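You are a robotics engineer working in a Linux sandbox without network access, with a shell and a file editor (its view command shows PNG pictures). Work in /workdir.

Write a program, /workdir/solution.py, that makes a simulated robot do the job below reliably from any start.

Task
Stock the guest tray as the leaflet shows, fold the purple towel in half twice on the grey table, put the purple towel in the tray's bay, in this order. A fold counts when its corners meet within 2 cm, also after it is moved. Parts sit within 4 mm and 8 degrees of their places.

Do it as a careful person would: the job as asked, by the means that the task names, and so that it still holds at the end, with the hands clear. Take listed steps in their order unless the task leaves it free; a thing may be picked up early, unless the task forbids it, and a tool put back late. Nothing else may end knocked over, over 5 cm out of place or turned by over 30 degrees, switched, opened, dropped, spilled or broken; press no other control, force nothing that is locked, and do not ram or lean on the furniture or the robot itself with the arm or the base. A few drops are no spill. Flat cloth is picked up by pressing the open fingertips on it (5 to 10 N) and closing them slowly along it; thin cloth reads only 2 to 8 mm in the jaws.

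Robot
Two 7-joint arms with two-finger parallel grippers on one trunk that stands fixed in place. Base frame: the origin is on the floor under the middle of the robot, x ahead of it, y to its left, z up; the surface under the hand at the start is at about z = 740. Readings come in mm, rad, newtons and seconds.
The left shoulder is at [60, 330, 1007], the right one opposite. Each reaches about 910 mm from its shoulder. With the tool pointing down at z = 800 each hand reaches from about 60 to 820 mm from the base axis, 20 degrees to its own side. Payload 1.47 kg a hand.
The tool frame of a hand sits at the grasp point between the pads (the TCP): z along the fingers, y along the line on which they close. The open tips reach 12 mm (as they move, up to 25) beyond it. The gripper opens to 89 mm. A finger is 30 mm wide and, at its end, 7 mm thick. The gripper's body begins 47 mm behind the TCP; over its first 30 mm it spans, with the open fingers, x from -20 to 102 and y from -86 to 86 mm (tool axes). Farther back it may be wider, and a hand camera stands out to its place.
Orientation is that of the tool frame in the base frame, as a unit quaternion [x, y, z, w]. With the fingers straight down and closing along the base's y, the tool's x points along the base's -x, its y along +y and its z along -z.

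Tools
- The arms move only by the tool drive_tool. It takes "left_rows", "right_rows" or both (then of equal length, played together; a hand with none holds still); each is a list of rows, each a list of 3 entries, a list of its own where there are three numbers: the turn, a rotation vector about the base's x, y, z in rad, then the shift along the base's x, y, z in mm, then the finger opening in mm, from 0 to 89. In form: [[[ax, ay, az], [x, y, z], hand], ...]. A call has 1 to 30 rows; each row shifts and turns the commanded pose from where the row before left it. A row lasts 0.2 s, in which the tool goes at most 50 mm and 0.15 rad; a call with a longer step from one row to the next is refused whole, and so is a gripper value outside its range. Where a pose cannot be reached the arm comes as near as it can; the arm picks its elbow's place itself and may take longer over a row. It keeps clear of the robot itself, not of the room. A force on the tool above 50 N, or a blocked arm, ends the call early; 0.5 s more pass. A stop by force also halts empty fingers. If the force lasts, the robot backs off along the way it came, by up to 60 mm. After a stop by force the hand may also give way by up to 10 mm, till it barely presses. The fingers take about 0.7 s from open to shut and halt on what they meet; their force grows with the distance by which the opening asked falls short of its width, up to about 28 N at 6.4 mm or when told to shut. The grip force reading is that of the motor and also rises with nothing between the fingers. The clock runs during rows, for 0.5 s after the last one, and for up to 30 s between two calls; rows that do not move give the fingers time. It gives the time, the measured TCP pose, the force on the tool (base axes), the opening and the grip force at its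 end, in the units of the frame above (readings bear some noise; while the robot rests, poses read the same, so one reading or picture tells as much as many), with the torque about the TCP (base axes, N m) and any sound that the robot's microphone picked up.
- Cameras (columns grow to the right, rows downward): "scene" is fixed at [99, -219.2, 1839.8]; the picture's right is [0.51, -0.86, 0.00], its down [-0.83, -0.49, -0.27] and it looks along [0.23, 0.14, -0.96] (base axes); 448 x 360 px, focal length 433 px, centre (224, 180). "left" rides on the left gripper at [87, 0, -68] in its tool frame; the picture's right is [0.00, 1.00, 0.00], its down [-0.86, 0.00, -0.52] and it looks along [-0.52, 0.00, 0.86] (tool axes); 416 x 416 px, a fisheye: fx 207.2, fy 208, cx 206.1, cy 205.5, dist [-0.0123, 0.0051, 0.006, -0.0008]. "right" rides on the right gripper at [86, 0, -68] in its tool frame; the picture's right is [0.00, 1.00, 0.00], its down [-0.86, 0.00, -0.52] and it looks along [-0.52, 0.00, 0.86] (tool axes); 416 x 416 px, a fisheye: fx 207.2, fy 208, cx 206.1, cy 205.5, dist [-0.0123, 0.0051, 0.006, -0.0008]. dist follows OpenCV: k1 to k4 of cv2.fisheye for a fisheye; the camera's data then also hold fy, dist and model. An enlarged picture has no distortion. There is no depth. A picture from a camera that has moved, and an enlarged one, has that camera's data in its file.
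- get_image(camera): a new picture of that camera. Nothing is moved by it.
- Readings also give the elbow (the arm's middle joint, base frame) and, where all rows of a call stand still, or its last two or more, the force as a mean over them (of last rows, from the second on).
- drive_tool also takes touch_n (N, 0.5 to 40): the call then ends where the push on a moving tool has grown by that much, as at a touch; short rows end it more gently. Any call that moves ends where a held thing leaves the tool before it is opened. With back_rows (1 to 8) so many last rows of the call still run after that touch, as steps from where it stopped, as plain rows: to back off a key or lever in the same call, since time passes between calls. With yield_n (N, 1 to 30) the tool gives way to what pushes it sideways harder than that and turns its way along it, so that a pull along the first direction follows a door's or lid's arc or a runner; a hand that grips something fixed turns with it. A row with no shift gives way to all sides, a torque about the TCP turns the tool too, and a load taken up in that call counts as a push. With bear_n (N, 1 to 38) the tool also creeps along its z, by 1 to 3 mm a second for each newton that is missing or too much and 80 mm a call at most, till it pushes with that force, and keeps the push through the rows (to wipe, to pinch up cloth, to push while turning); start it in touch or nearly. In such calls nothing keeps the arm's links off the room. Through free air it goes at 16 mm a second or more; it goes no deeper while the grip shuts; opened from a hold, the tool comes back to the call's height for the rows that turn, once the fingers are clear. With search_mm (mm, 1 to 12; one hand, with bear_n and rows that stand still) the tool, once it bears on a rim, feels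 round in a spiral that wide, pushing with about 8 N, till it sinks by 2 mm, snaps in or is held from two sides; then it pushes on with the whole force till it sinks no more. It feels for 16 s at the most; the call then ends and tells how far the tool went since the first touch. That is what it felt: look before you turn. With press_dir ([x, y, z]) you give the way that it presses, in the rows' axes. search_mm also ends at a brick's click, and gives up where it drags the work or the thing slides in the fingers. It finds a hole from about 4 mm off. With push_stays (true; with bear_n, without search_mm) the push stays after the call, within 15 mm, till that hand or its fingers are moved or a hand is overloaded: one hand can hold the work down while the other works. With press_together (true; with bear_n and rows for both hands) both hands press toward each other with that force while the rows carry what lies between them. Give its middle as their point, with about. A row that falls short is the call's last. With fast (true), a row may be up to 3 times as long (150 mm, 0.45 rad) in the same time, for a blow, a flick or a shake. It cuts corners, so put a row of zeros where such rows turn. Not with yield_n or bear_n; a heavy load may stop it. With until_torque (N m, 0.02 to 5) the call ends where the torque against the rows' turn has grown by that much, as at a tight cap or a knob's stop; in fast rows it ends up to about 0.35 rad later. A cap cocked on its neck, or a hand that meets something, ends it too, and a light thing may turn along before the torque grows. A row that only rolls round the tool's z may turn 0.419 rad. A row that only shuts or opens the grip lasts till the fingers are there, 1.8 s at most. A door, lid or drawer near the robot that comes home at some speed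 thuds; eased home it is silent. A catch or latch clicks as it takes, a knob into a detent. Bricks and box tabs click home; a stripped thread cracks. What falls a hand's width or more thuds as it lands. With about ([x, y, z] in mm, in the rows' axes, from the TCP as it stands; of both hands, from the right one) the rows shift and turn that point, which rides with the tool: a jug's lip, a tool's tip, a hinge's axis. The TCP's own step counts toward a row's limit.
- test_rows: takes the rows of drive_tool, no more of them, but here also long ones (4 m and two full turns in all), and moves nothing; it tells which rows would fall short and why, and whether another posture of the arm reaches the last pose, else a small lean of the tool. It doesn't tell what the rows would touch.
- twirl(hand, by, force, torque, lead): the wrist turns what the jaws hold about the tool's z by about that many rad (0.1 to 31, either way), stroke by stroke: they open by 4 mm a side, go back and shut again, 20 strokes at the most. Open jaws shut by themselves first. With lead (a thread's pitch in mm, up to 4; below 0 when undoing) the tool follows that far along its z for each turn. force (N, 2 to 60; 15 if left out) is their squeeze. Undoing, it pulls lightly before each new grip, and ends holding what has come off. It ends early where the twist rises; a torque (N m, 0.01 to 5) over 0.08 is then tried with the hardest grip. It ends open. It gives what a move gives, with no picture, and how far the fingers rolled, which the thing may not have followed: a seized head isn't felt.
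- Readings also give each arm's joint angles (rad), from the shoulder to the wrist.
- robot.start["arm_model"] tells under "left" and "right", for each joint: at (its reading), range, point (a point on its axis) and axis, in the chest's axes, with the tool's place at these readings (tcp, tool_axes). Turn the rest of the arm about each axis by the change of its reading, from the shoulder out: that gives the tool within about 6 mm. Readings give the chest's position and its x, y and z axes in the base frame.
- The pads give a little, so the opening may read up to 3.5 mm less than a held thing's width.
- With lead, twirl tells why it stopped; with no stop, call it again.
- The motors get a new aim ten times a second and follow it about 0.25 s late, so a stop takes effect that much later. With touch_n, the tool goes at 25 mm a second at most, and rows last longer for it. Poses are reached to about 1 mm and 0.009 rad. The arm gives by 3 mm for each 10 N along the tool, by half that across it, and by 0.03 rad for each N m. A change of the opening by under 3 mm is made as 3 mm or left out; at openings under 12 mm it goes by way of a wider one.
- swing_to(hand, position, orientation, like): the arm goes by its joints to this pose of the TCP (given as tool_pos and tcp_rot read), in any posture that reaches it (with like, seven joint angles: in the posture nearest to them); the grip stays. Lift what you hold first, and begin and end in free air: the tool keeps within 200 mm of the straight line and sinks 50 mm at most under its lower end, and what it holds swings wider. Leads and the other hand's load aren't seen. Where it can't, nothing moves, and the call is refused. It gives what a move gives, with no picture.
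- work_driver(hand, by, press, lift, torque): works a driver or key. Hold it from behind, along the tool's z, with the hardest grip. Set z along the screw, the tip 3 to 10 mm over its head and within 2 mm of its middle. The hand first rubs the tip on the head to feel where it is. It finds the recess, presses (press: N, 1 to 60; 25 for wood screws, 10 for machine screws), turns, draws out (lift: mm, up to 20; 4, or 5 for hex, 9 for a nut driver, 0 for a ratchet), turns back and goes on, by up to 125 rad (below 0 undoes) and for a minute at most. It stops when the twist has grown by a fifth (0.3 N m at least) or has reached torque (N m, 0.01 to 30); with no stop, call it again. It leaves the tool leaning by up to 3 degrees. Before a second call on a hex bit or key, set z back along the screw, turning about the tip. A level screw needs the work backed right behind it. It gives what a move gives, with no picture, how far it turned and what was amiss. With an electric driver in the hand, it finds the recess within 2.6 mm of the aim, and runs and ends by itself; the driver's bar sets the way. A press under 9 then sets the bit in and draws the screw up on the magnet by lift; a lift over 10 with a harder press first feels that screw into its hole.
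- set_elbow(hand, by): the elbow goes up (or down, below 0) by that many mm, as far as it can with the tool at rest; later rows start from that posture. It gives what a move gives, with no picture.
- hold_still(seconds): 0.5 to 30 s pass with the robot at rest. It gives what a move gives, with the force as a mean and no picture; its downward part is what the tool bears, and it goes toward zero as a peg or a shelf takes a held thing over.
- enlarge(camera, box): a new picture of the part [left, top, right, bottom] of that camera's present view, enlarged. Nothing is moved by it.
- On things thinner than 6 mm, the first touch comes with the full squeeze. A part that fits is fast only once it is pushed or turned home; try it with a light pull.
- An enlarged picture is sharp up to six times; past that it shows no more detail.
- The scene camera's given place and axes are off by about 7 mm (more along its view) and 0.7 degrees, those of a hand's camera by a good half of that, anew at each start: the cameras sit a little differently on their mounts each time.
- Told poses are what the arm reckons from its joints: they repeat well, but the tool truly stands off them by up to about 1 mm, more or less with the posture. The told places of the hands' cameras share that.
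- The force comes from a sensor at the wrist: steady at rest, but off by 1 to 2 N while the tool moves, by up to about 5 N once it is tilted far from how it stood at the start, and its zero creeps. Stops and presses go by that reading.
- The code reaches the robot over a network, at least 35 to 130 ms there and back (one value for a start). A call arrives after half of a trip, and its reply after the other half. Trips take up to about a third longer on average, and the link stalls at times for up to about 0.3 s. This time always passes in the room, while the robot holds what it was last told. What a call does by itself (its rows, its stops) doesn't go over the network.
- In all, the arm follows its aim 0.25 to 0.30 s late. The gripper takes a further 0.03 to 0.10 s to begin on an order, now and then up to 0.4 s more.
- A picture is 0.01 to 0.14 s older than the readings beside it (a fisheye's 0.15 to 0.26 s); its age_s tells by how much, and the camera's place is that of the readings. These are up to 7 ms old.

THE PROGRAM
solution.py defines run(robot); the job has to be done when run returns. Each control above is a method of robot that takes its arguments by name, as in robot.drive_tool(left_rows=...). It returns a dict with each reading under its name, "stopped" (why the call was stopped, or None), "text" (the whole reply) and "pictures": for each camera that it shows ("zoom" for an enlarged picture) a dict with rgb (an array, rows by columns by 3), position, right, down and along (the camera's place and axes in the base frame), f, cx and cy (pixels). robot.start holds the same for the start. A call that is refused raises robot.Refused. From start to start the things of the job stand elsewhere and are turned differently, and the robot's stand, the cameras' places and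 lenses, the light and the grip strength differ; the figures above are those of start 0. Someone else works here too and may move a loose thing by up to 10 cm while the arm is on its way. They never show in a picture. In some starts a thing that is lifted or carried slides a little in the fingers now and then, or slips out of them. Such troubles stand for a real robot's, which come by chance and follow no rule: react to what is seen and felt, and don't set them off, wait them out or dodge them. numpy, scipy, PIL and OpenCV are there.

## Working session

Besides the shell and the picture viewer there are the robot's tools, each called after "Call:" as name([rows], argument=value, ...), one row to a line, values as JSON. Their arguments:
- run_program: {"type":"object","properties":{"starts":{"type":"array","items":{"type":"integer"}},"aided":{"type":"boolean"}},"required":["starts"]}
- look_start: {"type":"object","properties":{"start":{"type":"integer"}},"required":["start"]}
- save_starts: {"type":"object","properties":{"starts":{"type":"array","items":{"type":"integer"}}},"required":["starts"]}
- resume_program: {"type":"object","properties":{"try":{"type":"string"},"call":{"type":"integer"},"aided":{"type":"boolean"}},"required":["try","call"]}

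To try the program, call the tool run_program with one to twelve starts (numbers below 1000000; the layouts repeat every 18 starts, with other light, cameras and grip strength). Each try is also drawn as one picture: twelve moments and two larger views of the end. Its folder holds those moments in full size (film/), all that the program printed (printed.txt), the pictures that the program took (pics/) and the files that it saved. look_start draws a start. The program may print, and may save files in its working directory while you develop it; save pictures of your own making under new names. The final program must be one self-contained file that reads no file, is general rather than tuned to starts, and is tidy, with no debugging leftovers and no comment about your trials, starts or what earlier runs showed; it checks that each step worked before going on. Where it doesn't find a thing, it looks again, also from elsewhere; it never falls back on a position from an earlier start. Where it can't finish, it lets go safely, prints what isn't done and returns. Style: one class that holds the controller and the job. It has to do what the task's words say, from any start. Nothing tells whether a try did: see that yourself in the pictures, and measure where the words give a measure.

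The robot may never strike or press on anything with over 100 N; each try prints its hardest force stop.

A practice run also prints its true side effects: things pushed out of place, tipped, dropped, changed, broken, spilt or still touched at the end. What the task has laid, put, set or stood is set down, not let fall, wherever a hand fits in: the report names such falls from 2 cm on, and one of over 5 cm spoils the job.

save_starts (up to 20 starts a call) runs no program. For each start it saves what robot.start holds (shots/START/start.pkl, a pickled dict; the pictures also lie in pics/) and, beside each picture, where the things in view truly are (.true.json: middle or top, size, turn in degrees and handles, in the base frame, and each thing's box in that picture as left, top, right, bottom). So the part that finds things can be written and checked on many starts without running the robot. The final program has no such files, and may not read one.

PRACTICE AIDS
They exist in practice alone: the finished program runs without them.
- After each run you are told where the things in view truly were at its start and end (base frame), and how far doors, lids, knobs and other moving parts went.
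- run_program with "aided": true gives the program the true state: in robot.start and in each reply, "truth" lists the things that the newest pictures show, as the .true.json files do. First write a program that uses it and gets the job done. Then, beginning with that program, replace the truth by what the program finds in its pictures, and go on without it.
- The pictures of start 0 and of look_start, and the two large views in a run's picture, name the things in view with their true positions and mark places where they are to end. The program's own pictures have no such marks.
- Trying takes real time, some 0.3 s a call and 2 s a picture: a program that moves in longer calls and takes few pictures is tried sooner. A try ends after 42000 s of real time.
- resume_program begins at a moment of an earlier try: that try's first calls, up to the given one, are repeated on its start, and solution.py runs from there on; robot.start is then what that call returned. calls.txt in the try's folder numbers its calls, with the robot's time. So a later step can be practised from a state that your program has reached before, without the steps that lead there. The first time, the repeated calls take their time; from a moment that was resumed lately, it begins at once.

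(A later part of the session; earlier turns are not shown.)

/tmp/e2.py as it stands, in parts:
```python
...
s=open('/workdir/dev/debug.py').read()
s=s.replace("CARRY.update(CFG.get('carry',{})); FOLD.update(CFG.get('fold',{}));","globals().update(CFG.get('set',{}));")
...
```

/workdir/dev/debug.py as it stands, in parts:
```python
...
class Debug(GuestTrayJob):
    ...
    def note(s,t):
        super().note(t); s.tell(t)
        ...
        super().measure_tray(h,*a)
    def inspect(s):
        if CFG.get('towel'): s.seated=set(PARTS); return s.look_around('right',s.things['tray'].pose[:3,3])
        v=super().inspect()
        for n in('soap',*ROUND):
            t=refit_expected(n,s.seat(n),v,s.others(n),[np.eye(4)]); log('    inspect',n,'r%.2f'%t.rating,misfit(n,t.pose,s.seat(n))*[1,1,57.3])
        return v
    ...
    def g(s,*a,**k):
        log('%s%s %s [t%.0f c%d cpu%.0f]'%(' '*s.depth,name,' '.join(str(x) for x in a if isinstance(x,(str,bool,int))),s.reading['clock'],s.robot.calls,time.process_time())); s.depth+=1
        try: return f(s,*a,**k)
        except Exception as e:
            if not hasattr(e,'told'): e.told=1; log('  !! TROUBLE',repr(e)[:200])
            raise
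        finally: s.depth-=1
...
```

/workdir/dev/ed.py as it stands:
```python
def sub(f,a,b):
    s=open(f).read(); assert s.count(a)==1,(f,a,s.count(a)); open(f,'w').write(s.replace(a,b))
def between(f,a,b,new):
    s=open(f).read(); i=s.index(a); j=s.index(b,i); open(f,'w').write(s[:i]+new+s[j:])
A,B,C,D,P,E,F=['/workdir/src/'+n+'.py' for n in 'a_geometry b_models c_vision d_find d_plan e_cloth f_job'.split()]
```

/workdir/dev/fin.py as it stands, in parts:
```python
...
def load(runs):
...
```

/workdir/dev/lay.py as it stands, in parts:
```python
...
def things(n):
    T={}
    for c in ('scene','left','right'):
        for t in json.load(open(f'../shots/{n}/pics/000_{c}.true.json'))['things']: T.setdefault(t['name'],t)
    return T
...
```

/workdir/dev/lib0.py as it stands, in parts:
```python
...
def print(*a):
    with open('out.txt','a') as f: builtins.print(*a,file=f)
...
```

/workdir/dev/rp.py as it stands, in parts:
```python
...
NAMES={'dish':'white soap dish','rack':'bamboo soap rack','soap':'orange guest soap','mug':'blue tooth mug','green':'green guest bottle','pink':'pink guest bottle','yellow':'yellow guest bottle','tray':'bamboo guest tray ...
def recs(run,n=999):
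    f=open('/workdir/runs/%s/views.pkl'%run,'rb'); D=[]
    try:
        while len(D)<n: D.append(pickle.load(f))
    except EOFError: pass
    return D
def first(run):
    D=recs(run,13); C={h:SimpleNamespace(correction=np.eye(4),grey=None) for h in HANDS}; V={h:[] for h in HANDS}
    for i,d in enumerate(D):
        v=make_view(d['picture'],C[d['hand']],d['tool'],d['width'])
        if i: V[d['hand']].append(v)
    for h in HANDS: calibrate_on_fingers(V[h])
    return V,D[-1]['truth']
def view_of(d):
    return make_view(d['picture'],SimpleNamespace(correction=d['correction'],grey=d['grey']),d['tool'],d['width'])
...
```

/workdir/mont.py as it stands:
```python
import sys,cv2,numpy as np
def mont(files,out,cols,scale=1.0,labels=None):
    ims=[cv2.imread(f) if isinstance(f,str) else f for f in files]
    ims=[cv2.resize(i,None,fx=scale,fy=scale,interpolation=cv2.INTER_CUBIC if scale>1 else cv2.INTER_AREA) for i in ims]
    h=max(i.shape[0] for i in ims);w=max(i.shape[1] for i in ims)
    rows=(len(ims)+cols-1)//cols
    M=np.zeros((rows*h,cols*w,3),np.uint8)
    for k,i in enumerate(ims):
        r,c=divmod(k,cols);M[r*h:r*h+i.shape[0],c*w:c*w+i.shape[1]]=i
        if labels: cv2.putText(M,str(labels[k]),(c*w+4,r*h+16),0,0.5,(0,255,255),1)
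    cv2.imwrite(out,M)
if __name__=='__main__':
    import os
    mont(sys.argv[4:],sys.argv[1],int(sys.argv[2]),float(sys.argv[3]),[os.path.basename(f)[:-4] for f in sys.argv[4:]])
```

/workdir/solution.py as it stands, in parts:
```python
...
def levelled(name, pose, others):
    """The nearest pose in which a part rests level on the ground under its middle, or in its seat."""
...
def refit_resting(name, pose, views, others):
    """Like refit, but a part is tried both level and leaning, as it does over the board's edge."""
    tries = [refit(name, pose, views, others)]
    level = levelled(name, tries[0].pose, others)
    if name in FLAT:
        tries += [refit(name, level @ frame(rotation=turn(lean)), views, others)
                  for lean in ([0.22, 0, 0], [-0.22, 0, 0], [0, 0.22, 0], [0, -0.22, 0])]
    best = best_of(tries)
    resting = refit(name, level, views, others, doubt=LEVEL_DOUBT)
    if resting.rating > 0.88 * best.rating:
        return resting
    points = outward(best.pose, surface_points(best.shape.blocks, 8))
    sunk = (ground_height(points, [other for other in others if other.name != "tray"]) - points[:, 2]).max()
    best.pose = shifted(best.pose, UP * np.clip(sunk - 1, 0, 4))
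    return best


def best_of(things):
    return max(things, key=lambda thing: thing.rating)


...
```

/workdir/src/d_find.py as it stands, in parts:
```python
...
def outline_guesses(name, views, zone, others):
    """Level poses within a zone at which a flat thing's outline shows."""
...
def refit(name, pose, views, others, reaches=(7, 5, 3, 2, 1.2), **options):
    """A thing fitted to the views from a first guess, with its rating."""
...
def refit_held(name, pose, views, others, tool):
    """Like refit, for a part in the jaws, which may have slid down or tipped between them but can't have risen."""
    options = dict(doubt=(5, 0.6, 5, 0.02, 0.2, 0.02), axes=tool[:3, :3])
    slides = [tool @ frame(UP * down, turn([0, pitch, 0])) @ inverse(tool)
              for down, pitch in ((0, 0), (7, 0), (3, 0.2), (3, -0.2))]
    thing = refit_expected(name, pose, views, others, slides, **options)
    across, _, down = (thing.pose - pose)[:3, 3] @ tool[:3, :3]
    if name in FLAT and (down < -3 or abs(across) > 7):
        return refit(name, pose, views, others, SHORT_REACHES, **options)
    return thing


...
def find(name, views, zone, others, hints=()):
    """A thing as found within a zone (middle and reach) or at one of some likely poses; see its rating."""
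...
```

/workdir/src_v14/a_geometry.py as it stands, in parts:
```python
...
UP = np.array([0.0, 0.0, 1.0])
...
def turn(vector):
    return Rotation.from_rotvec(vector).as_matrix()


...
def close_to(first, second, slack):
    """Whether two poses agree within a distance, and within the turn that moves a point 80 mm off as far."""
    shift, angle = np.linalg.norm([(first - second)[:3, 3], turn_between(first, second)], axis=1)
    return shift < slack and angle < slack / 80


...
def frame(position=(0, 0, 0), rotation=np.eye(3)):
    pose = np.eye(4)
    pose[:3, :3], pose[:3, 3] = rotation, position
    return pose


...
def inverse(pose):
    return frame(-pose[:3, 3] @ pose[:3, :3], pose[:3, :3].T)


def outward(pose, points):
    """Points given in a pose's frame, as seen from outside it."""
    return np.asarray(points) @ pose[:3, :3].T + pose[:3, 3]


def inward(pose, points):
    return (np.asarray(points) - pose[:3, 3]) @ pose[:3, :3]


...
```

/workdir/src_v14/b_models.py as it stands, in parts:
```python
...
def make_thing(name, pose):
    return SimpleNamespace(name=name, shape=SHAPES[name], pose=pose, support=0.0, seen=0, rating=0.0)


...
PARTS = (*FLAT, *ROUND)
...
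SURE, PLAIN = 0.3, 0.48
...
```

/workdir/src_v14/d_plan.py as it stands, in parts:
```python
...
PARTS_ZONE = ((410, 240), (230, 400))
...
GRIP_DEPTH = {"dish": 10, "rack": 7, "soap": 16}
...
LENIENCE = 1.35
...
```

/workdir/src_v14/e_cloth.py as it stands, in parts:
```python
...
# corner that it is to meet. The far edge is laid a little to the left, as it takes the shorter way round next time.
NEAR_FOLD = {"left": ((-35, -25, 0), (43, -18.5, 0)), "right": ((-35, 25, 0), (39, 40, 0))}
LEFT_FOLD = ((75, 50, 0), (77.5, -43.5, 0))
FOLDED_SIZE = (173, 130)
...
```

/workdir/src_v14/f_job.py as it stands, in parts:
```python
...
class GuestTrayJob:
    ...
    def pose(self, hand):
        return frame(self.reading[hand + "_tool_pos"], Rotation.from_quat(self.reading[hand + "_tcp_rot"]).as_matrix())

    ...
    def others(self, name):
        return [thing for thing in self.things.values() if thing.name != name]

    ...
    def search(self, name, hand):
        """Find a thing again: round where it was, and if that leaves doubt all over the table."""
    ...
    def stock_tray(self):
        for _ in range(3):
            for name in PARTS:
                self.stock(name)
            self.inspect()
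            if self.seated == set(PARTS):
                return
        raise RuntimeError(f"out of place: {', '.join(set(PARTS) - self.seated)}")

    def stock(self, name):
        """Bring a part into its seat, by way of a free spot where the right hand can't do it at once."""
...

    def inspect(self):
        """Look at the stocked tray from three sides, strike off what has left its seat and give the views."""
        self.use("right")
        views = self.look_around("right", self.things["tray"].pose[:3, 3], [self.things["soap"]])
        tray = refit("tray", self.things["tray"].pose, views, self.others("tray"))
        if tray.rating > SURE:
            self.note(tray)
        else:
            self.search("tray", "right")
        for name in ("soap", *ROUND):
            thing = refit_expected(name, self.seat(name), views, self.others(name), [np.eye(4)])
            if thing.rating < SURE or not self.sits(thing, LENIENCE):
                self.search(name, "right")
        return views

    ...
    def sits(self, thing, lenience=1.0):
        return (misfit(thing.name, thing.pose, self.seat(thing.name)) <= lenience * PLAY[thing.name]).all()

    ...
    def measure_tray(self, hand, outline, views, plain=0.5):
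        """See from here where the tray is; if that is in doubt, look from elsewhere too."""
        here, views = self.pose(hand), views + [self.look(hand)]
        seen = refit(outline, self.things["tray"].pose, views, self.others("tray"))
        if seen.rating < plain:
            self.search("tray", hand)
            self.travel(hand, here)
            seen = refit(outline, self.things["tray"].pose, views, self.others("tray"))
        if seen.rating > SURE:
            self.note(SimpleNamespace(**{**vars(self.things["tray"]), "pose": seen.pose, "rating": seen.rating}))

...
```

View /workdir/v/a.png

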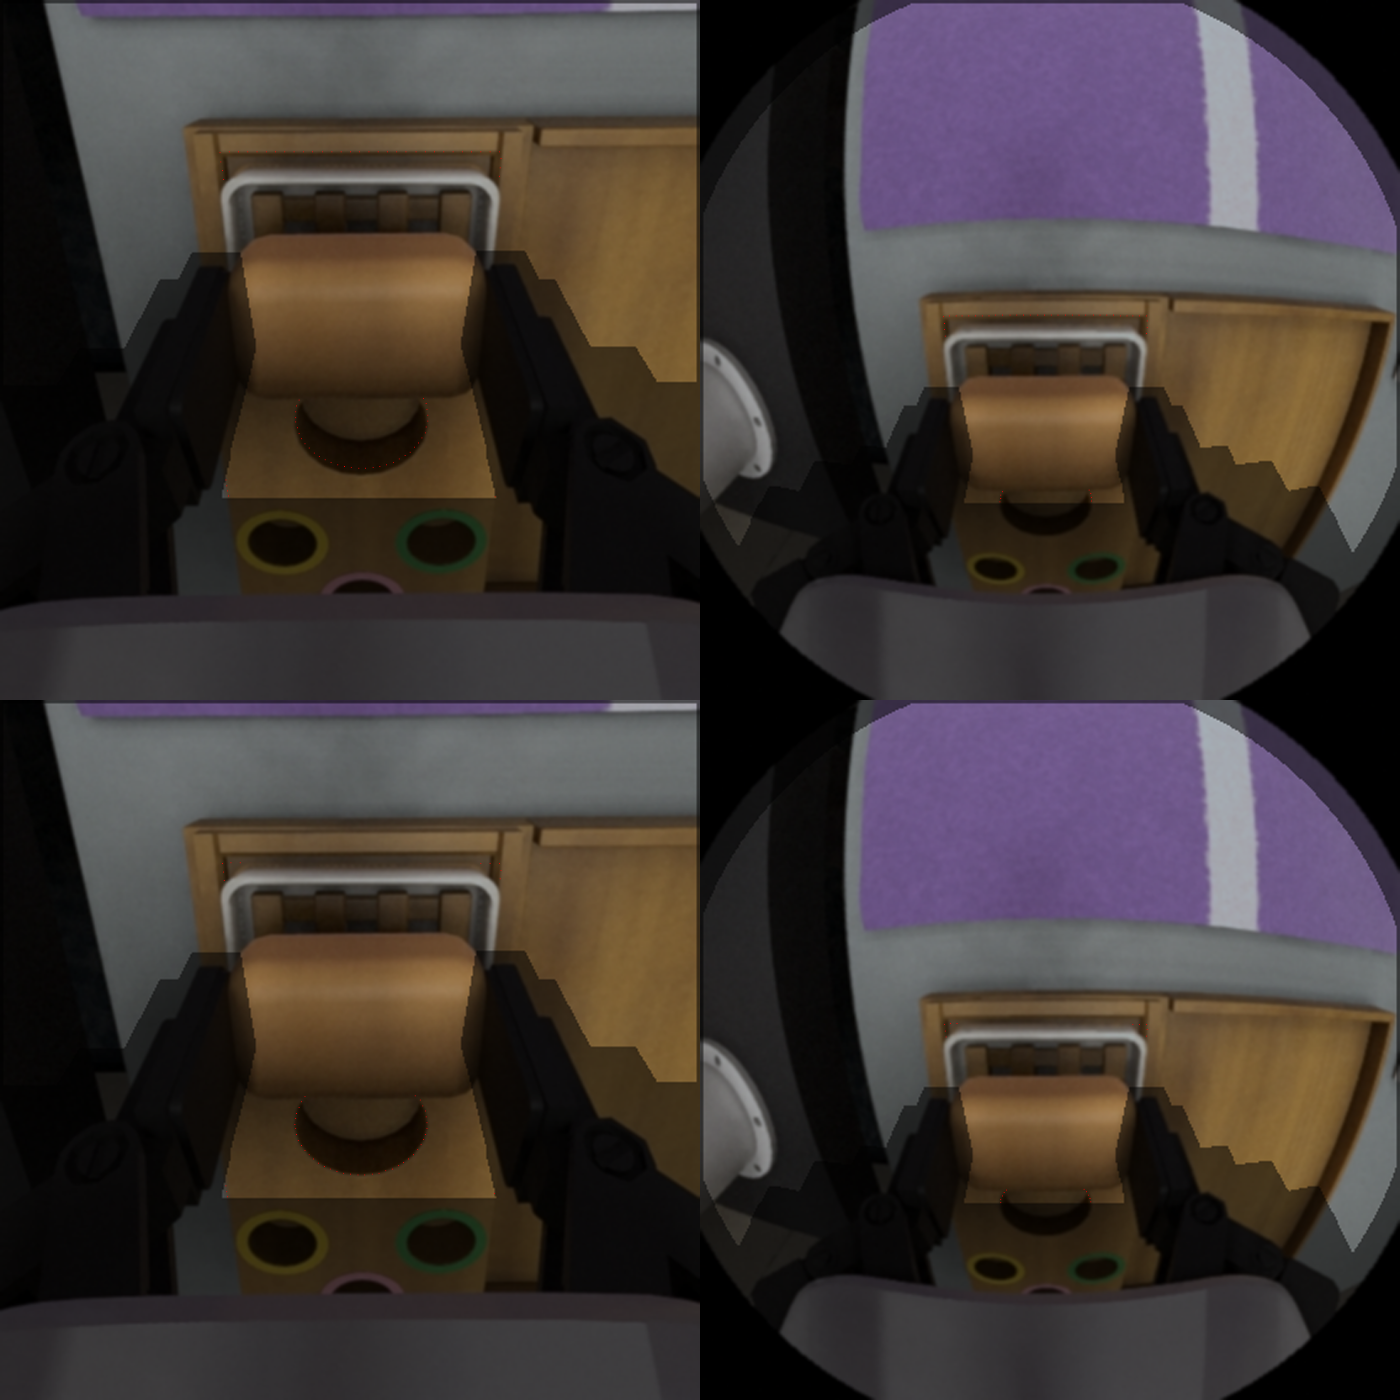

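```bash
cd /workdir && cat > dev/t53.py <<'E'
exec(open('/workdir/dev/rp.py').read())
import re
runs=[os.path.basename(d) for d in sorted(glob.glob('/workdir/runs/06[47]_start*'))][int(sys.argv[1])::2]
OUT=[]
for run in runs:
    L=open('/workdir/runs/%s/out.txt'%run).read().split('\n'); D=recs(run)
    ins=[i for i,l in enumerate(L) if 'inspect soap' in l]
    if not ins: continue
    n=max(int(re.search(r'pic(\d+)',l).group(1)) for l in L[:ins[0]] if re.search(r'pic\d',l))
    ref=D[n+1]['things']['tray']; tref=D[n]['truth'][NAMES['tray']]
    for i,l in enumerate(L[:ins[0]]):
        if 'hold change' in l and ' tray ' in L[i-1] and re.search(r'pic\d+ (%s) '%'|'.join(PARTS),L[i-2]):
            k,name=re.search(r'pic(\d+) (\w+)',L[i-2]).groups(); k=int(k)
            if np.abs(np.array(D[k+1]['truth'][NAMES['tray']]['centre'])-tref['centre']).max()>1: continue
            V=[view_of(D[k]),view_of(D[k+1])]; things={m:make_thing(m,p) for m,p in D[k+1]['things'].items()}
            oth=[t for m,t in things.items() if m!='tray']; p=things['tray'].pose
            seat=inward(ref,things[name].pose[:3,3]); e=lambda q:(outward(q,seat)-outward(ref,seat))[:2]@V[0].tool[:2,:2]
            a=refit('deck',p,V,oth); b=refit('tray',p,V,oth)
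            OUT.append((run,name,e(p),e(a.pose),a.rating,a.seen,e(b.pose),b.rating,b.seen,D[k]['width']))
pickle.dump(OUT,open('/tmp/tr%s.pkl'%sys.argv[1],'wb'))
E
(python3 dev/t53.py 0 & python3 dev/t53.py 1; wait); python3 - <<'E'
import pickle,numpy as np
np.set_printoptions(precision=1,suppress=True,linewidth=170)
O=sum((pickle.load(open('/tmp/tr%d.pkl'%i,'rb')) for i in(0,1)),[])
for n in('dish','rack','soap','mug','yellow','pink','green'):
    o=[x for x in O if x[1]==n]; print(n,len(o),*['%s mean %s sd %s max %.1f'%(t,np.mean([x[k] for x in o],0),np.std([x[k] for x in o],0),max(np.hypot(*x[k]) for x in o)) for t,k in(('prev',2),('deck',3),('tray',6))],sep=' | ')
for x in O:
    if x[1] in('soap','rack'): print(x[0],x[1],'w%.0f'%x[9],x[2],x[3],'%.2f'%x[4],x[5],x[6],'%.2f'%x[7],x[8])
E
```

```text
dish | 22 | prev mean [ 0.1 -0.2] sd [0.4 0.5] max 2.0 | deck mean [ 0.5 -0.1] sd [0.5 0.7] max 1.9 | tray mean [ 0.2 -0.2] sd [0.5 0.7] max 1.8
rack | 22 | prev mean [ 0.5 -0. ] sd [0.6 0.6] max 2.1 | deck mean [ 0.6 -0.2] sd [0.4 0.8] max 2.3 | tray mean [ 0.3 -0.2] sd [0.4 0.7] max 1.9
soap | 20 | prev mean [ 0.2 -0.2] sd [0.8 0.6] max 2.2 | deck mean [ 0.1 -0.1] sd [1.1 0.7] max 2.6 | tray mean [0.2 0.1] sd [1.  0.7] max 3.2
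mug | 24 | prev mean [-0.1 -0.1] sd [0.5 0.5] max 2.2 | deck mean [-0. -0.] sd [0.4 0.3] max 1.0 | tray mean [-0.1 -0. ] sd [0.3 0.3] max 1.0
yellow | 22 | prev mean [-0.1 -0.2] sd [0.5 0.7] max 2.0 | deck mean [ 0.3 -0. ] sd [0.6 0.4] max 2.0 | tray mean [ 0.3 -0.1] sd [0.6 0.4] max 2.0
pink | 25 | prev mean [ 0.2 -0.3] sd [0.6 0.7] max 3.1 | deck mean [ 0.2 -0.1] sd [0.4 0.5] max 1.6 | tray mean [ 0.1 -0.1] sd [0.4 0.5] max 1.5
green | 22 | prev mean [ 0.  -0.1] sd [0.4 0.4] max 1.3 | deck mean [-0.  -0.1] sd [0.6 0.4] max 2.1 | tray mean [-0.  -0.1] sd [0.6 0.5] max 2.1
064_start233 rack w44 [ 0.7 -0.4] [ 0.5 -0.7] 0.82 544 [ 0.7 -0.6] 0.72 797
064_start233 soap w40 [ 0.7 -0.3] [ 0.8 -0.7] 0.82 568 [ 0.9 -0.5] 0.71 829
064_start55 rack w44 [ 1.7 -1.3] [ 1.6 -1.6] 0.81 493 [ 0.2 -1.9] 0.63 683
064_start55 soap w62 [-1.5 -1.6] [-2.2 -0.4] 0.66 161 [-2.1 -0.1] 0.56 421
064_start60 rack w44 [ 1.9 -0.8] [ 1.7 -0.6] 0.64 553 [ 1.3 -0.8] 0.56 823
064_start60 soap w40 [ 1.8 -0.5] [ 1.5 -1.1] 0.53 598 [ 1.1 -1.2] 0.46 966
064_start62 rack w44 [0.8 0.3] [0.7 0.1] 0.74 573 [ 0.4 -0. ] 0.69 747
064_start62 soap w40 [0.9 0.2] [0.6 0.4] 0.77 588 [0.3 0.4] 0.74 765
064_start67 rack w44 [0.4 0.1] [0.4 0.7] 0.72 533 [-0.1  0.8] 0.66 769
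064_start67 soap w40 [ 0.3 -0.1] [ 0.4 -0.4] 0.74 563 [-0.1 -0.3] 0.68 809
067_start72 rack w44 [0.4 0.7] [0.6 0.4] 0.78 560 [-0.1  0.3] 0.71 815
067_start72 soap w62 [ 0.6 -0.7] [-0.8 -0.7] 0.61 69 [2.6 1.8] 0.64 384
067_start74 rack w44 [0.2 0.7] [0.3 0.9] 0.77 566 [0.2 0.7] 0.75 734
067_start74 soap w62 [-0.3  0.3] [2.5 0.7] 0.56 123 [0.2 0.6] 0.53 389
067_start76 rack w44 [ 0.8 -0.8] [ 0.9 -1. ] 0.71 560 [ 0.9 -0.9] 0.66 827
067_start76 soap w40 [ 1.2 -0.6] [ 0.6 -0.9] 0.69 587 [ 0.7 -0.9] 0.65 866
067_start80 rack w44 [0.7 0.9] [0.8 1.1] 0.72 553 [0.7 0.9] 0.67 707
067_start80 soap w40 [1.  0.8] [0.6 1.1] 0.73 583 [0.4 0.9] 0.70 759
067_start82 rack w44 [ 0.8 -0.4] [ 0.8 -0.4] 0.74 564 [ 0.2 -0.5] 0.71 881
067_start82 soap w40 [-1.   0.3] [-0.1  0.7] 0.67 606 [-0.3  0.7] 0.67 785
064_start54 rack w44 [-0.6 -0.4] [ 0.6 -0.1] 0.83 541 [ 0.  -0.2] 0.78 775
064_start54 soap w62 [-0.  -0.7] [-1.7 -0.1] 0.51 114 [2.1 0.3] 0.52 410
064_start56 rack w44 [-0.1  0.3] [0.4 0.3] 0.78 564 [0.2 0.2] 0.76 727
064_start59 rack w44 [0.5 0.2] [ 0.4 -0.1] 0.79 550 [ 0.2 -0.1] 0.76 703
064_start61 rack w44 [ 0.7 -0.5] [ 0.7 -0.9] 0.77 548 [ 0.1 -0.8] 0.71 789
064_start61 soap w40 [ 1.  -0.7] [ 0.9 -0.8] 0.77 572 [ 0.3 -0.8] 0.73 822
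064_start65 rack w44 [-0.6 -0.6] [ 0.7 -0.5] 0.82 526 [ 0.  -0.6] 0.71 760
064_start65 soap w40 [-0.5  0.1] [0.2 0.8] 0.70 577 [0.1 0.6] 0.63 739
064_start69 rack w44 [-0.1  0.6] [-0.1  0.8] 0.75 554 [-0.3  0.7] 0.73 708
064_start69 soap w40 [0.2 0.5] [0.1 0.6] 0.78 580 [-0.   0.6] 0.78 749
067_start73 rack w44 [ 1.4 -0.4] [ 1.1 -0.9] 0.80 489 [ 0.8 -0.9] 0.74 713
067_start73 soap w62 [-0.6 -1.5] [-1.7 -0.5] 0.62 106 [-1.   0.8] 0.48 382
067_start75 rack w44 [ 0.9 -0.3] [ 0.5 -0.9] 0.82 552 [ 0.1 -0.8] 0.76 814
067_start75 soap w40 [ 0.8 -0.5] [ 0.4 -0.9] 0.82 582 [-0.  -0.8] 0.78 853
067_start77 rack w44 [0.4 0.6] [0.4 1.1] 0.75 563 [0.2 0.8] 0.70 719
067_start77 soap w62 [-0.5  0.5] [-1.   0.7] 0.56 58 [0.2 1. ] 0.62 347
067_start79 rack w44 [0.3 0.1] [ 0.1 -0.3] 0.81 552 [-0.2 -0.1] 0.75 827
067_start79 soap w40 [ 0.3 -0. ] [-0.1 -0.5] 0.80 595 [-0.4 -0.3] 0.73 897
067_start81 rack w44 [0.5 0.1] [0.2 0.2] 0.79 534 [-0.2  0.2] 0.77 692
067_start81 soap w40 [0.3 0.2] [0.3 0.4] 0.79 572 [0.2 0.4] 0.77 734
067_start83 rack w44 [-0.1  0.3] [ 0.5 -0.9] 0.82 546 [ 0.1 -0.8] 0.75 792
067_start83 soap w40 [-0.6  0.3] [ 0.3 -0.2] 0.76 591 [-0.2 -0.2] 0.72 778
```

```bash
cd /workdir && grep -n -B14 -A14 "falls short" runs/067_start75/out.txt | cut -c1-200; echo ------; grep -n -B16 -A40 "no room to set" runs/067_start81/out.txt | cut -c1-200; python3 - <<'E'
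import pickle,numpy as np
O=sum((pickle.load(open('/tmp/tr%d.pkl'%i,'rb')) for i in(0,1)),[])
for n in('dish','mug','yellow','pink','green'): print(n,sorted(int(x[4]*x[5]) for x in O if x[1]==n)[:8])
E
```

```text
184-     touch False [-0.1 -0.2 -0.9] [-3.7 -1.5 -1.4] F [0.1, -0.6, 0.3]
185-    grip 18 -> 27.9 19N [296.4 432.5 818.1] F [0.0, -0.7, 0.2]
186- put False [t321 c212 cpu24]
187-  swing left [t323 c214 cpu24]
188-    pic48 green [ 405.  -107.   801.2] yaw -60 r0.36 err [ 0.  -2.  16.2] tilt 2/1 yaw 0.0
189-    hold change [ 0.6  1.2 -0.4] [-0.4 -2.2 -0.1]
190-     servo False [ 0.8 -1.1  5.9] [-8.1  0.5 -4.6] F [-1.1, 0.8, 9.4]
191-     servo False [ 0.6 -1.3  5.7] [-4.  -6.9 -0.1] F [-2.5, 1.3, 18.0]
192-      stop: stopped in row 3 (left hand): the force on the tool changed by as much
193-     touch True [ 1.  -1.5 22.7] [ 0.9 -4.1  0. ] F [-0.4, -0.5, 0.8]
194-     servo False [ 1.4 -1.7  5.6] [-4.5 -8.8 -0.1] F [-2.1, -0.1, 10.1]
195-    pic49 green [ 407.8 -105.5  804.3] yaw -60 r0.38 err [ 3.8 -4.5 23.3] tilt 8/0 yaw 0.0
196-    hold change [ 4.2 -0.1 -6.6] [ 0.5 -7.3  0.1]
197-  swing left [t337 c227 cpu24]
198:  !! TROUBLE RuntimeError('the left arm falls short')
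199- let_go left [t340 c229 cpu24]
200-      stop: stopped in row 2 (left hand): the force on the tool changed by as much
201-     touch True [-0.3 -0.1 58.2] [0. 0. 0.] F [-0.5, -0.5, 0.2]
202-    grip 40 -> 39.3 0N [398.8 -99.6 825.4] F [-0.4, -0.6, 0.2]
203- search green left [t343 c232 cpu25]
204-  swing left [t344 c233 cpu25]
205-  swing left [t348 c237 cpu25]
206-  swing left [t353 c241 cpu25]
207-    pic52 green [ 402.  -103.3  779.7] yaw -64 r0.72 err [-0.  -1.3 -1.3] tilt 0/0 yaw 0.0
208- swing left [t359 c245 cpu26]
209-   plan green right direct cost 0.0 w28/16 lean/swivel [ 0.  -0.6  0.  -0.7]
210- pick  [t363 c248 cpu26]
211-    pic53 green [ 403.  -102.7  781. ] yaw -69 r0.67 err [ 1.  -0.7  0. ] tilt 0/0 yaw 0.0
212-     touch False [0.5 0.1 0.6] [-0.  2. -0.] F [0.1, 0.3, 0.3]
------
27-    pic12 yellow [460.3 116.3 795.4] yaw 7 r0.81 err [0.3 0.3 0.4] tilt 1/1 yaw 0.0
28-    pic12 pink [525.1 362.3 754. ] yaw 90 r0.59 err [-0.9  0.3  0. ] tilt 90/90 yaw 0.0
29-    pic12 green [411.4  34.5 758. ] yaw 2 r0.77 err [-0.6 -0.5  0. ] tilt 90/91 yaw 0.0
30-    pic12 mug [444.9 200.3 790. ] yaw -4 r0.68 err [-0.1  0.3  0. ] tilt 0/0 yaw 0.0
31-    pic12 tray [ 474.5 -427.2  740. ] yaw -167 r0.58 err [ 0.5 -0.2] tilt 0/0 yaw 0.1
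32-    pic12 board [400.8 258.8 740. ] yaw 90 r0.54 err [ 0.8 -1.2] tilt 0/0 yaw -0.0
33-   cam left [ 1.6  0.8 -1.2] [ 3.7 -3.6 -3.5]
34-   cam right [-3.6 -1.9 -2.7] [-3.1 -0.4 -5.2]
35-stock dish [t54 c39 cpu12]
36-   plan dish left [510. -60. 753.] cost 4.2 w56/16 lean/swivel [0.1 0.2 0.  0.2]
37- pick  [t71 c41 cpu13]
38-  swing left [t72 c42 cpu13]
39-    pic13 dish [361.6 420.3 757.2] yaw 28 r0.82 err [-0.4  1.3  1.2] tilt 10/10 yaw 0.1
40-     touch False [ 0.1 -0.3  0.3] [-0.7 -3.1 -5.4] F [0.1, 0.1, 0.1]
41-    grip 46 -> 56.0 22N [361.5 423.6 778.1] F [-0.1, 0.2, 0.1]
42- put False [t83 c49 cpu13]
43:  !! TROUBLE RuntimeError('no room to set the dish down')
44- let_go left [t83 c49 cpu13]
45-      stop: stopped in row 10 (left hand): the force on the tool changed by as muc
46-     touch True [ 0.1 -0.2 10.9] [ 2.1  0.5 -0.5] F [-0.2, 0.5, 0.1]
47-    grip 68 -> 68.5 0N [361.7 423.7 777.9] F [-0.7, -0.1, -0.1]
48- search dish left [t89 c52 cpu13]
49-  swing left [t90 c53 cpu13]
50-  swing left [t94 c57 cpu13]
51-  swing left [t99 c61 cpu13]
52-    pic16 dish [361.9 420.6 757.3] yaw 28 r0.72 err [-0.1  0.6  1.3] tilt 10/10 yaw -0.2
53-   plan dish left [510. -60. 753.] cost 7.0 w56/16 lean/swivel [0.2 0.2 0.2 0.2]
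54- pick  [t102 c65 cpu15]
55-  swing left [t105 c66 cpu15]
56-    pic17 dish [361.9 421.1 756.8] yaw 28 r0.85 err [-0.1  1.1  0.8] tilt 10/10 yaw -0.1
57-     touch False [-0.7  0.2  0.5] [-2.9  1.9  2. ] F [0.0, -0.2, -0.4]
58-    grip 46 -> 56.0 23N [358.4 423.8 780.6] F [-0.4, -0.2, -0.4]
59- put False [t116 c73 cpu15]
60-  swing left [t117 c75 cpu15]
61-    pic18 dish [509.7 -60.  772.1] yaw -30 r0.77 err [-0.3  1.   0.1] tilt 1/1 yaw 0.3
62-    hold change [-0.7 -0.7  0.2] [ 0.5 -1.  -0.2]
63-     servo False [-0.2  0.5  1.1] [-4.8 -3.1  5.1] F [-0.2, -0.3, -0.8]
64-     servo False [-0.  -0.7 -0.8] [-2.6 -6.  -2.9] F [0.2, -0.4, -0.7]
65-      stop: stopped in row 10 (left hand): the force on the tool changed by as muc
66-     touch True [ 0.1 -0.5  7. ] [ 1.   7.5 -3.3] F [-0.5, -0.5, 2.1]
67-    grip 64 -> 64.3 0N [507.  -58.6 777. ] F [-0.2, -0.2, -0.5]
68-    grip 89 -> 88.8 0N [503.6 -56.  836.2] F [-0.5, 0.0, -0.6]
69-    pic19 dish [510.  -60.1 754.2] yaw -31 r0.77 err [-0.   0.9  0.2] tilt 1/0 yaw 0.1
70-    misfit [334.2  13.8  44. ] False
71- swing left [t134 c86 cpu16]
72-   plan dish right direct cost 0.3 w56/16 lean/swivel [ 0.  -1.1  0.   0.3]
73- pick  [t138 c89 cpu16]
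74-    pic20 dish [510.5 -61.7 753.9] yaw -31 r0.76 err [ 0.5 -0.7 -0.1] tilt 0/0 yaw 0.1
75-     touch False [ 0.3  0.3 -0.3] [-1.7 -0.1  0.9] F [-0.1, 0.0, 0.1]
76-    grip 46 -> 56.0 22N [510.9 -61.5 775. ] F [0.0, -0.5, 0.7]
77- put True [t149 c95 cpu16]
78-    pic21 dish [ 369.2 -363.6  788. ] yaw 13 r0.72 err [ 0.2  0.4 -0. ] tilt 0/0 yaw -0.2
79-    pic22 tray [ 474.7 -428.   740. ] yaw -167 r0.77 err [ 0.7 -1. ] tilt 0/0 yaw -0.2
80-    hold change [-0.5 -0.3  0.1] [ 0.1 -0.2  0. ]
81-     servo False [-0.8  0.6  0.6] [ 3.  -2.6  0.7] F [0.0, -0.1, -0.9]
82-     servo False [ 0.8 -0.3  0.3] [ 3.  -2.6  0.7] F [0.3, -0.2, -0.6]
83-      stop: stopped in row 3 (right hand): the force on the tool changed by as muc
dish [341, 358, 375, 388, 391, 393, 393, 395]
mug [169, 169, 171, 173, 174, 204, 209, 213]
yellow [354, 401, 415, 418, 436, 442, 448, 455]
pink [260, 264, 308, 398, 409, 422, 427, 438]
green [228, 282, 302, 335, 368, 375, 380, 386]
```

```bash
cd /workdir && python3 - <<'E'
exec(open('/workdir/dev/ed.py').read())
sub(E,'(43, -18.5, 0)), "right": ((-35, 25, 0), (39, 40, 0))}','(43, -19.5, 0)), "right": ((-35, 25, 0), (40, 39, 0))}')
sub(E,'(77.5, -43.5, 0)','(75.5, -45, 0)')
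sub(D,'''    slides = [tool @ frame(UP * down, turn([0, pitch, 0])) @ inverse(tool)
              for down, pitch in ((0, 0), (7, 0), (3, 0.2), (3, -0.2))]
''','''    slides = [tool @ frame(UP * down, turn([0, pitch, 0])) @ inverse(tool)
              for down, pitch in ((0, 0), (7, 0), (3, 0.2), (3, -0.2), (15, 0)) if down < GRIP_DEPTH.get(name, 20)]
''')
sub(F,'''        seen = refit(outline, self.things["tray"].pose, views, self.others("tray"))
        if seen.rating < plain:
''','''        seen = refit(outline, self.things["tray"].pose, views, self.others("tray"))
        # A mere glimpse can confirm the tray's place, but not correct it.
        glimpse = seen.rating * seen.seen < 140
        if seen.rating < plain or glimpse and not close_to(seen.pose, self.things["tray"].pose, 4):
''')
sub(F,'''        if seen.rating > SURE:
            self.note(SimpleNamespace(''','''        if seen.rating > plain and not glimpse:
            self.note(SimpleNamespace(''')
sub(F,'''        for _ in range(3):
            for name in PARTS:
                self.stock(name)
            self.inspect()
''','''        for lenience in (1.1, 1.2, LENIENCE):
            for name in PARTS:
                self.stock(name)
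            self.inspect(lenience)
''')
sub(F,'def inspect(self):','def inspect(self, lenience=LENIENCE):')
sub(F,'not self.sits(thing, LENIENCE):','not self.sits(thing, lenience):')
sub('/workdir/dev/debug.py','def inspect(s):','def inspect(s,*a):')
sub('/workdir/dev/debug.py','v=super().inspect()','v=super().inspect(*a)')
E
cat > dev/t54.py <<'E'
exec(open('/workdir/dev/rp.py').read())
for run in('067_start78','064_start60','067_start82','067_start75','067_start76'):
    V,T=first(run); D=recs(run,14); things={n:make_thing(n,p) for n,p in D[13]['things'].items()}
    oth=[t for n,t in things.items() if n not in('rack','board','towel')]; t=T[NAMES['rack']]
    print(run,[(round(np.linalg.norm(g[:2,3]-t['centre'][:2])),round(refit('rack',g,V['left'],oth).rating,2)) for g in outline_guesses('rack',V['left'],PARTS_ZONE,oth)],end=' ')
    f=find('rack',V['left'],PARTS_ZONE,oth); print(f.pose[:3,3]-t['centre'],round(f.rating,2))
D=recs('067_start75',51); d=D[48]; v=view_of(d); things={n:make_thing(n,p) for n,p in D[49]['things'].items()}
c=d['truth'][NAMES['green']]['centre']; p=frame(np.array(c)+[0,0,16.5]); print(c)
f=refit_held('green',p,[v],[t for n,t in things.items() if n!='green'],v.tool); print(f.pose[:3,3]-c,f.rating)
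E
python3 dev/t54.py
```

```text
067_start78 [(1, np.float64(0.51)), (188, np.float64(0.05)), (99, np.float64(0.16)), (184, np.float64(0.14)), (22, np.float64(0.39)), (169, np.float64(0.06))] [2.96 0.29 0.94] 0.52
064_start60 [(3, np.float64(0.42)), (186, np.float64(0.05)), (184, np.float64(0.15)), (85, np.float64(0.07)), (158, np.float64(0.06)), (172, np.float64(0.14))] [ 0.97  0.89 -1.31] 0.44
067_start82 [(1, np.float64(0.49)), (119, np.float64(0.2)), (139, np.float64(0.09)), (22, np.float64(0.36)), (97, np.float64(0.18)), (192, np.float64(0.23))] [0.34 0.63 0.44] 0.5
067_start75 [(2, np.float64(0.53)), (40, np.float64(0.31)), (24, np.float64(0.45)), (71, np.float64(0.09)), (73, np.float64(0.1)), (93, np.float64(0.22))] [ 1.65 -1.12 -0.75] 0.53
067_start76 [(4, np.float64(0.48)), (145, np.float64(0.08)), (21, np.float64(0.36)), (25, np.float64(0.37)), (203, np.float64(0.08)), (226, np.float64(0.1))] [ 1.41  1.32 -1.38] 0.49
[405.0, -105.0, 785.0]
[-2.09 -0.88 -1.93] 0.6481793126339966
```

```bash
cd /workdir && python3 - <<'E'
exec(open('/workdir/dev/ed.py').read())
sub(D,'''    tries = [refit(name, pose, views, others)]
    level = levelled(name, tries[0].pose, others)
''','''    # The rack also looks much the same one slat further on.
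    tries = [refit(name, pose @ frame([step, 0, 0]), views, others) for step in (0, -20, 20) if name == "rack" or not step]
    level = levelled(name, best_of(tries).pose, others)
''')
sub(D,'''    tries = [refit(name, pose @ frame([step, 0, 0]), views, others) for step in (0, -20, 20) if name == "rack" or not step]
''','''    steps = (0, -20, 20) if name == "rack" else (0,)
    tries = [refit(name, pose @ frame([step, 0, 0]), views, others) for step in steps]
''')
E
python3 dev/t54.py | cut -c1-14,150-; python3 -c "import mk; mk.mk()"; python3 -m py_compile solution.py && echo ok; grep -n "_FOLD = " solution.py
```

```text
067_start78 [(4(0.06))] [2.96 0.29 0.94] 0.52
064_start60 [(64(0.14))] [ 0.97  0.89 -1.31] 0.44
067_start82 [((0.23))] [0.34 0.63 0.44] 0.5
067_start75 [(22))] [ 1.65 -1.12 -0.75] 0.53
067_start76 [(4(0.1))] [ 1.41  1.32 -1.38] 0.49
[405.0, -105.0
[-2.09 -0.88 -
1927 solution.py
[]
ok
1004:NEAR_FOLD = {"left": ((-35, -25, 0), (43, -19.5, 0)), "right": ((-35, 25, 0), (40, 39, 0))}
1005:LEFT_FOLD = ((75, 50, 0), (75.5, -45, 0))
```

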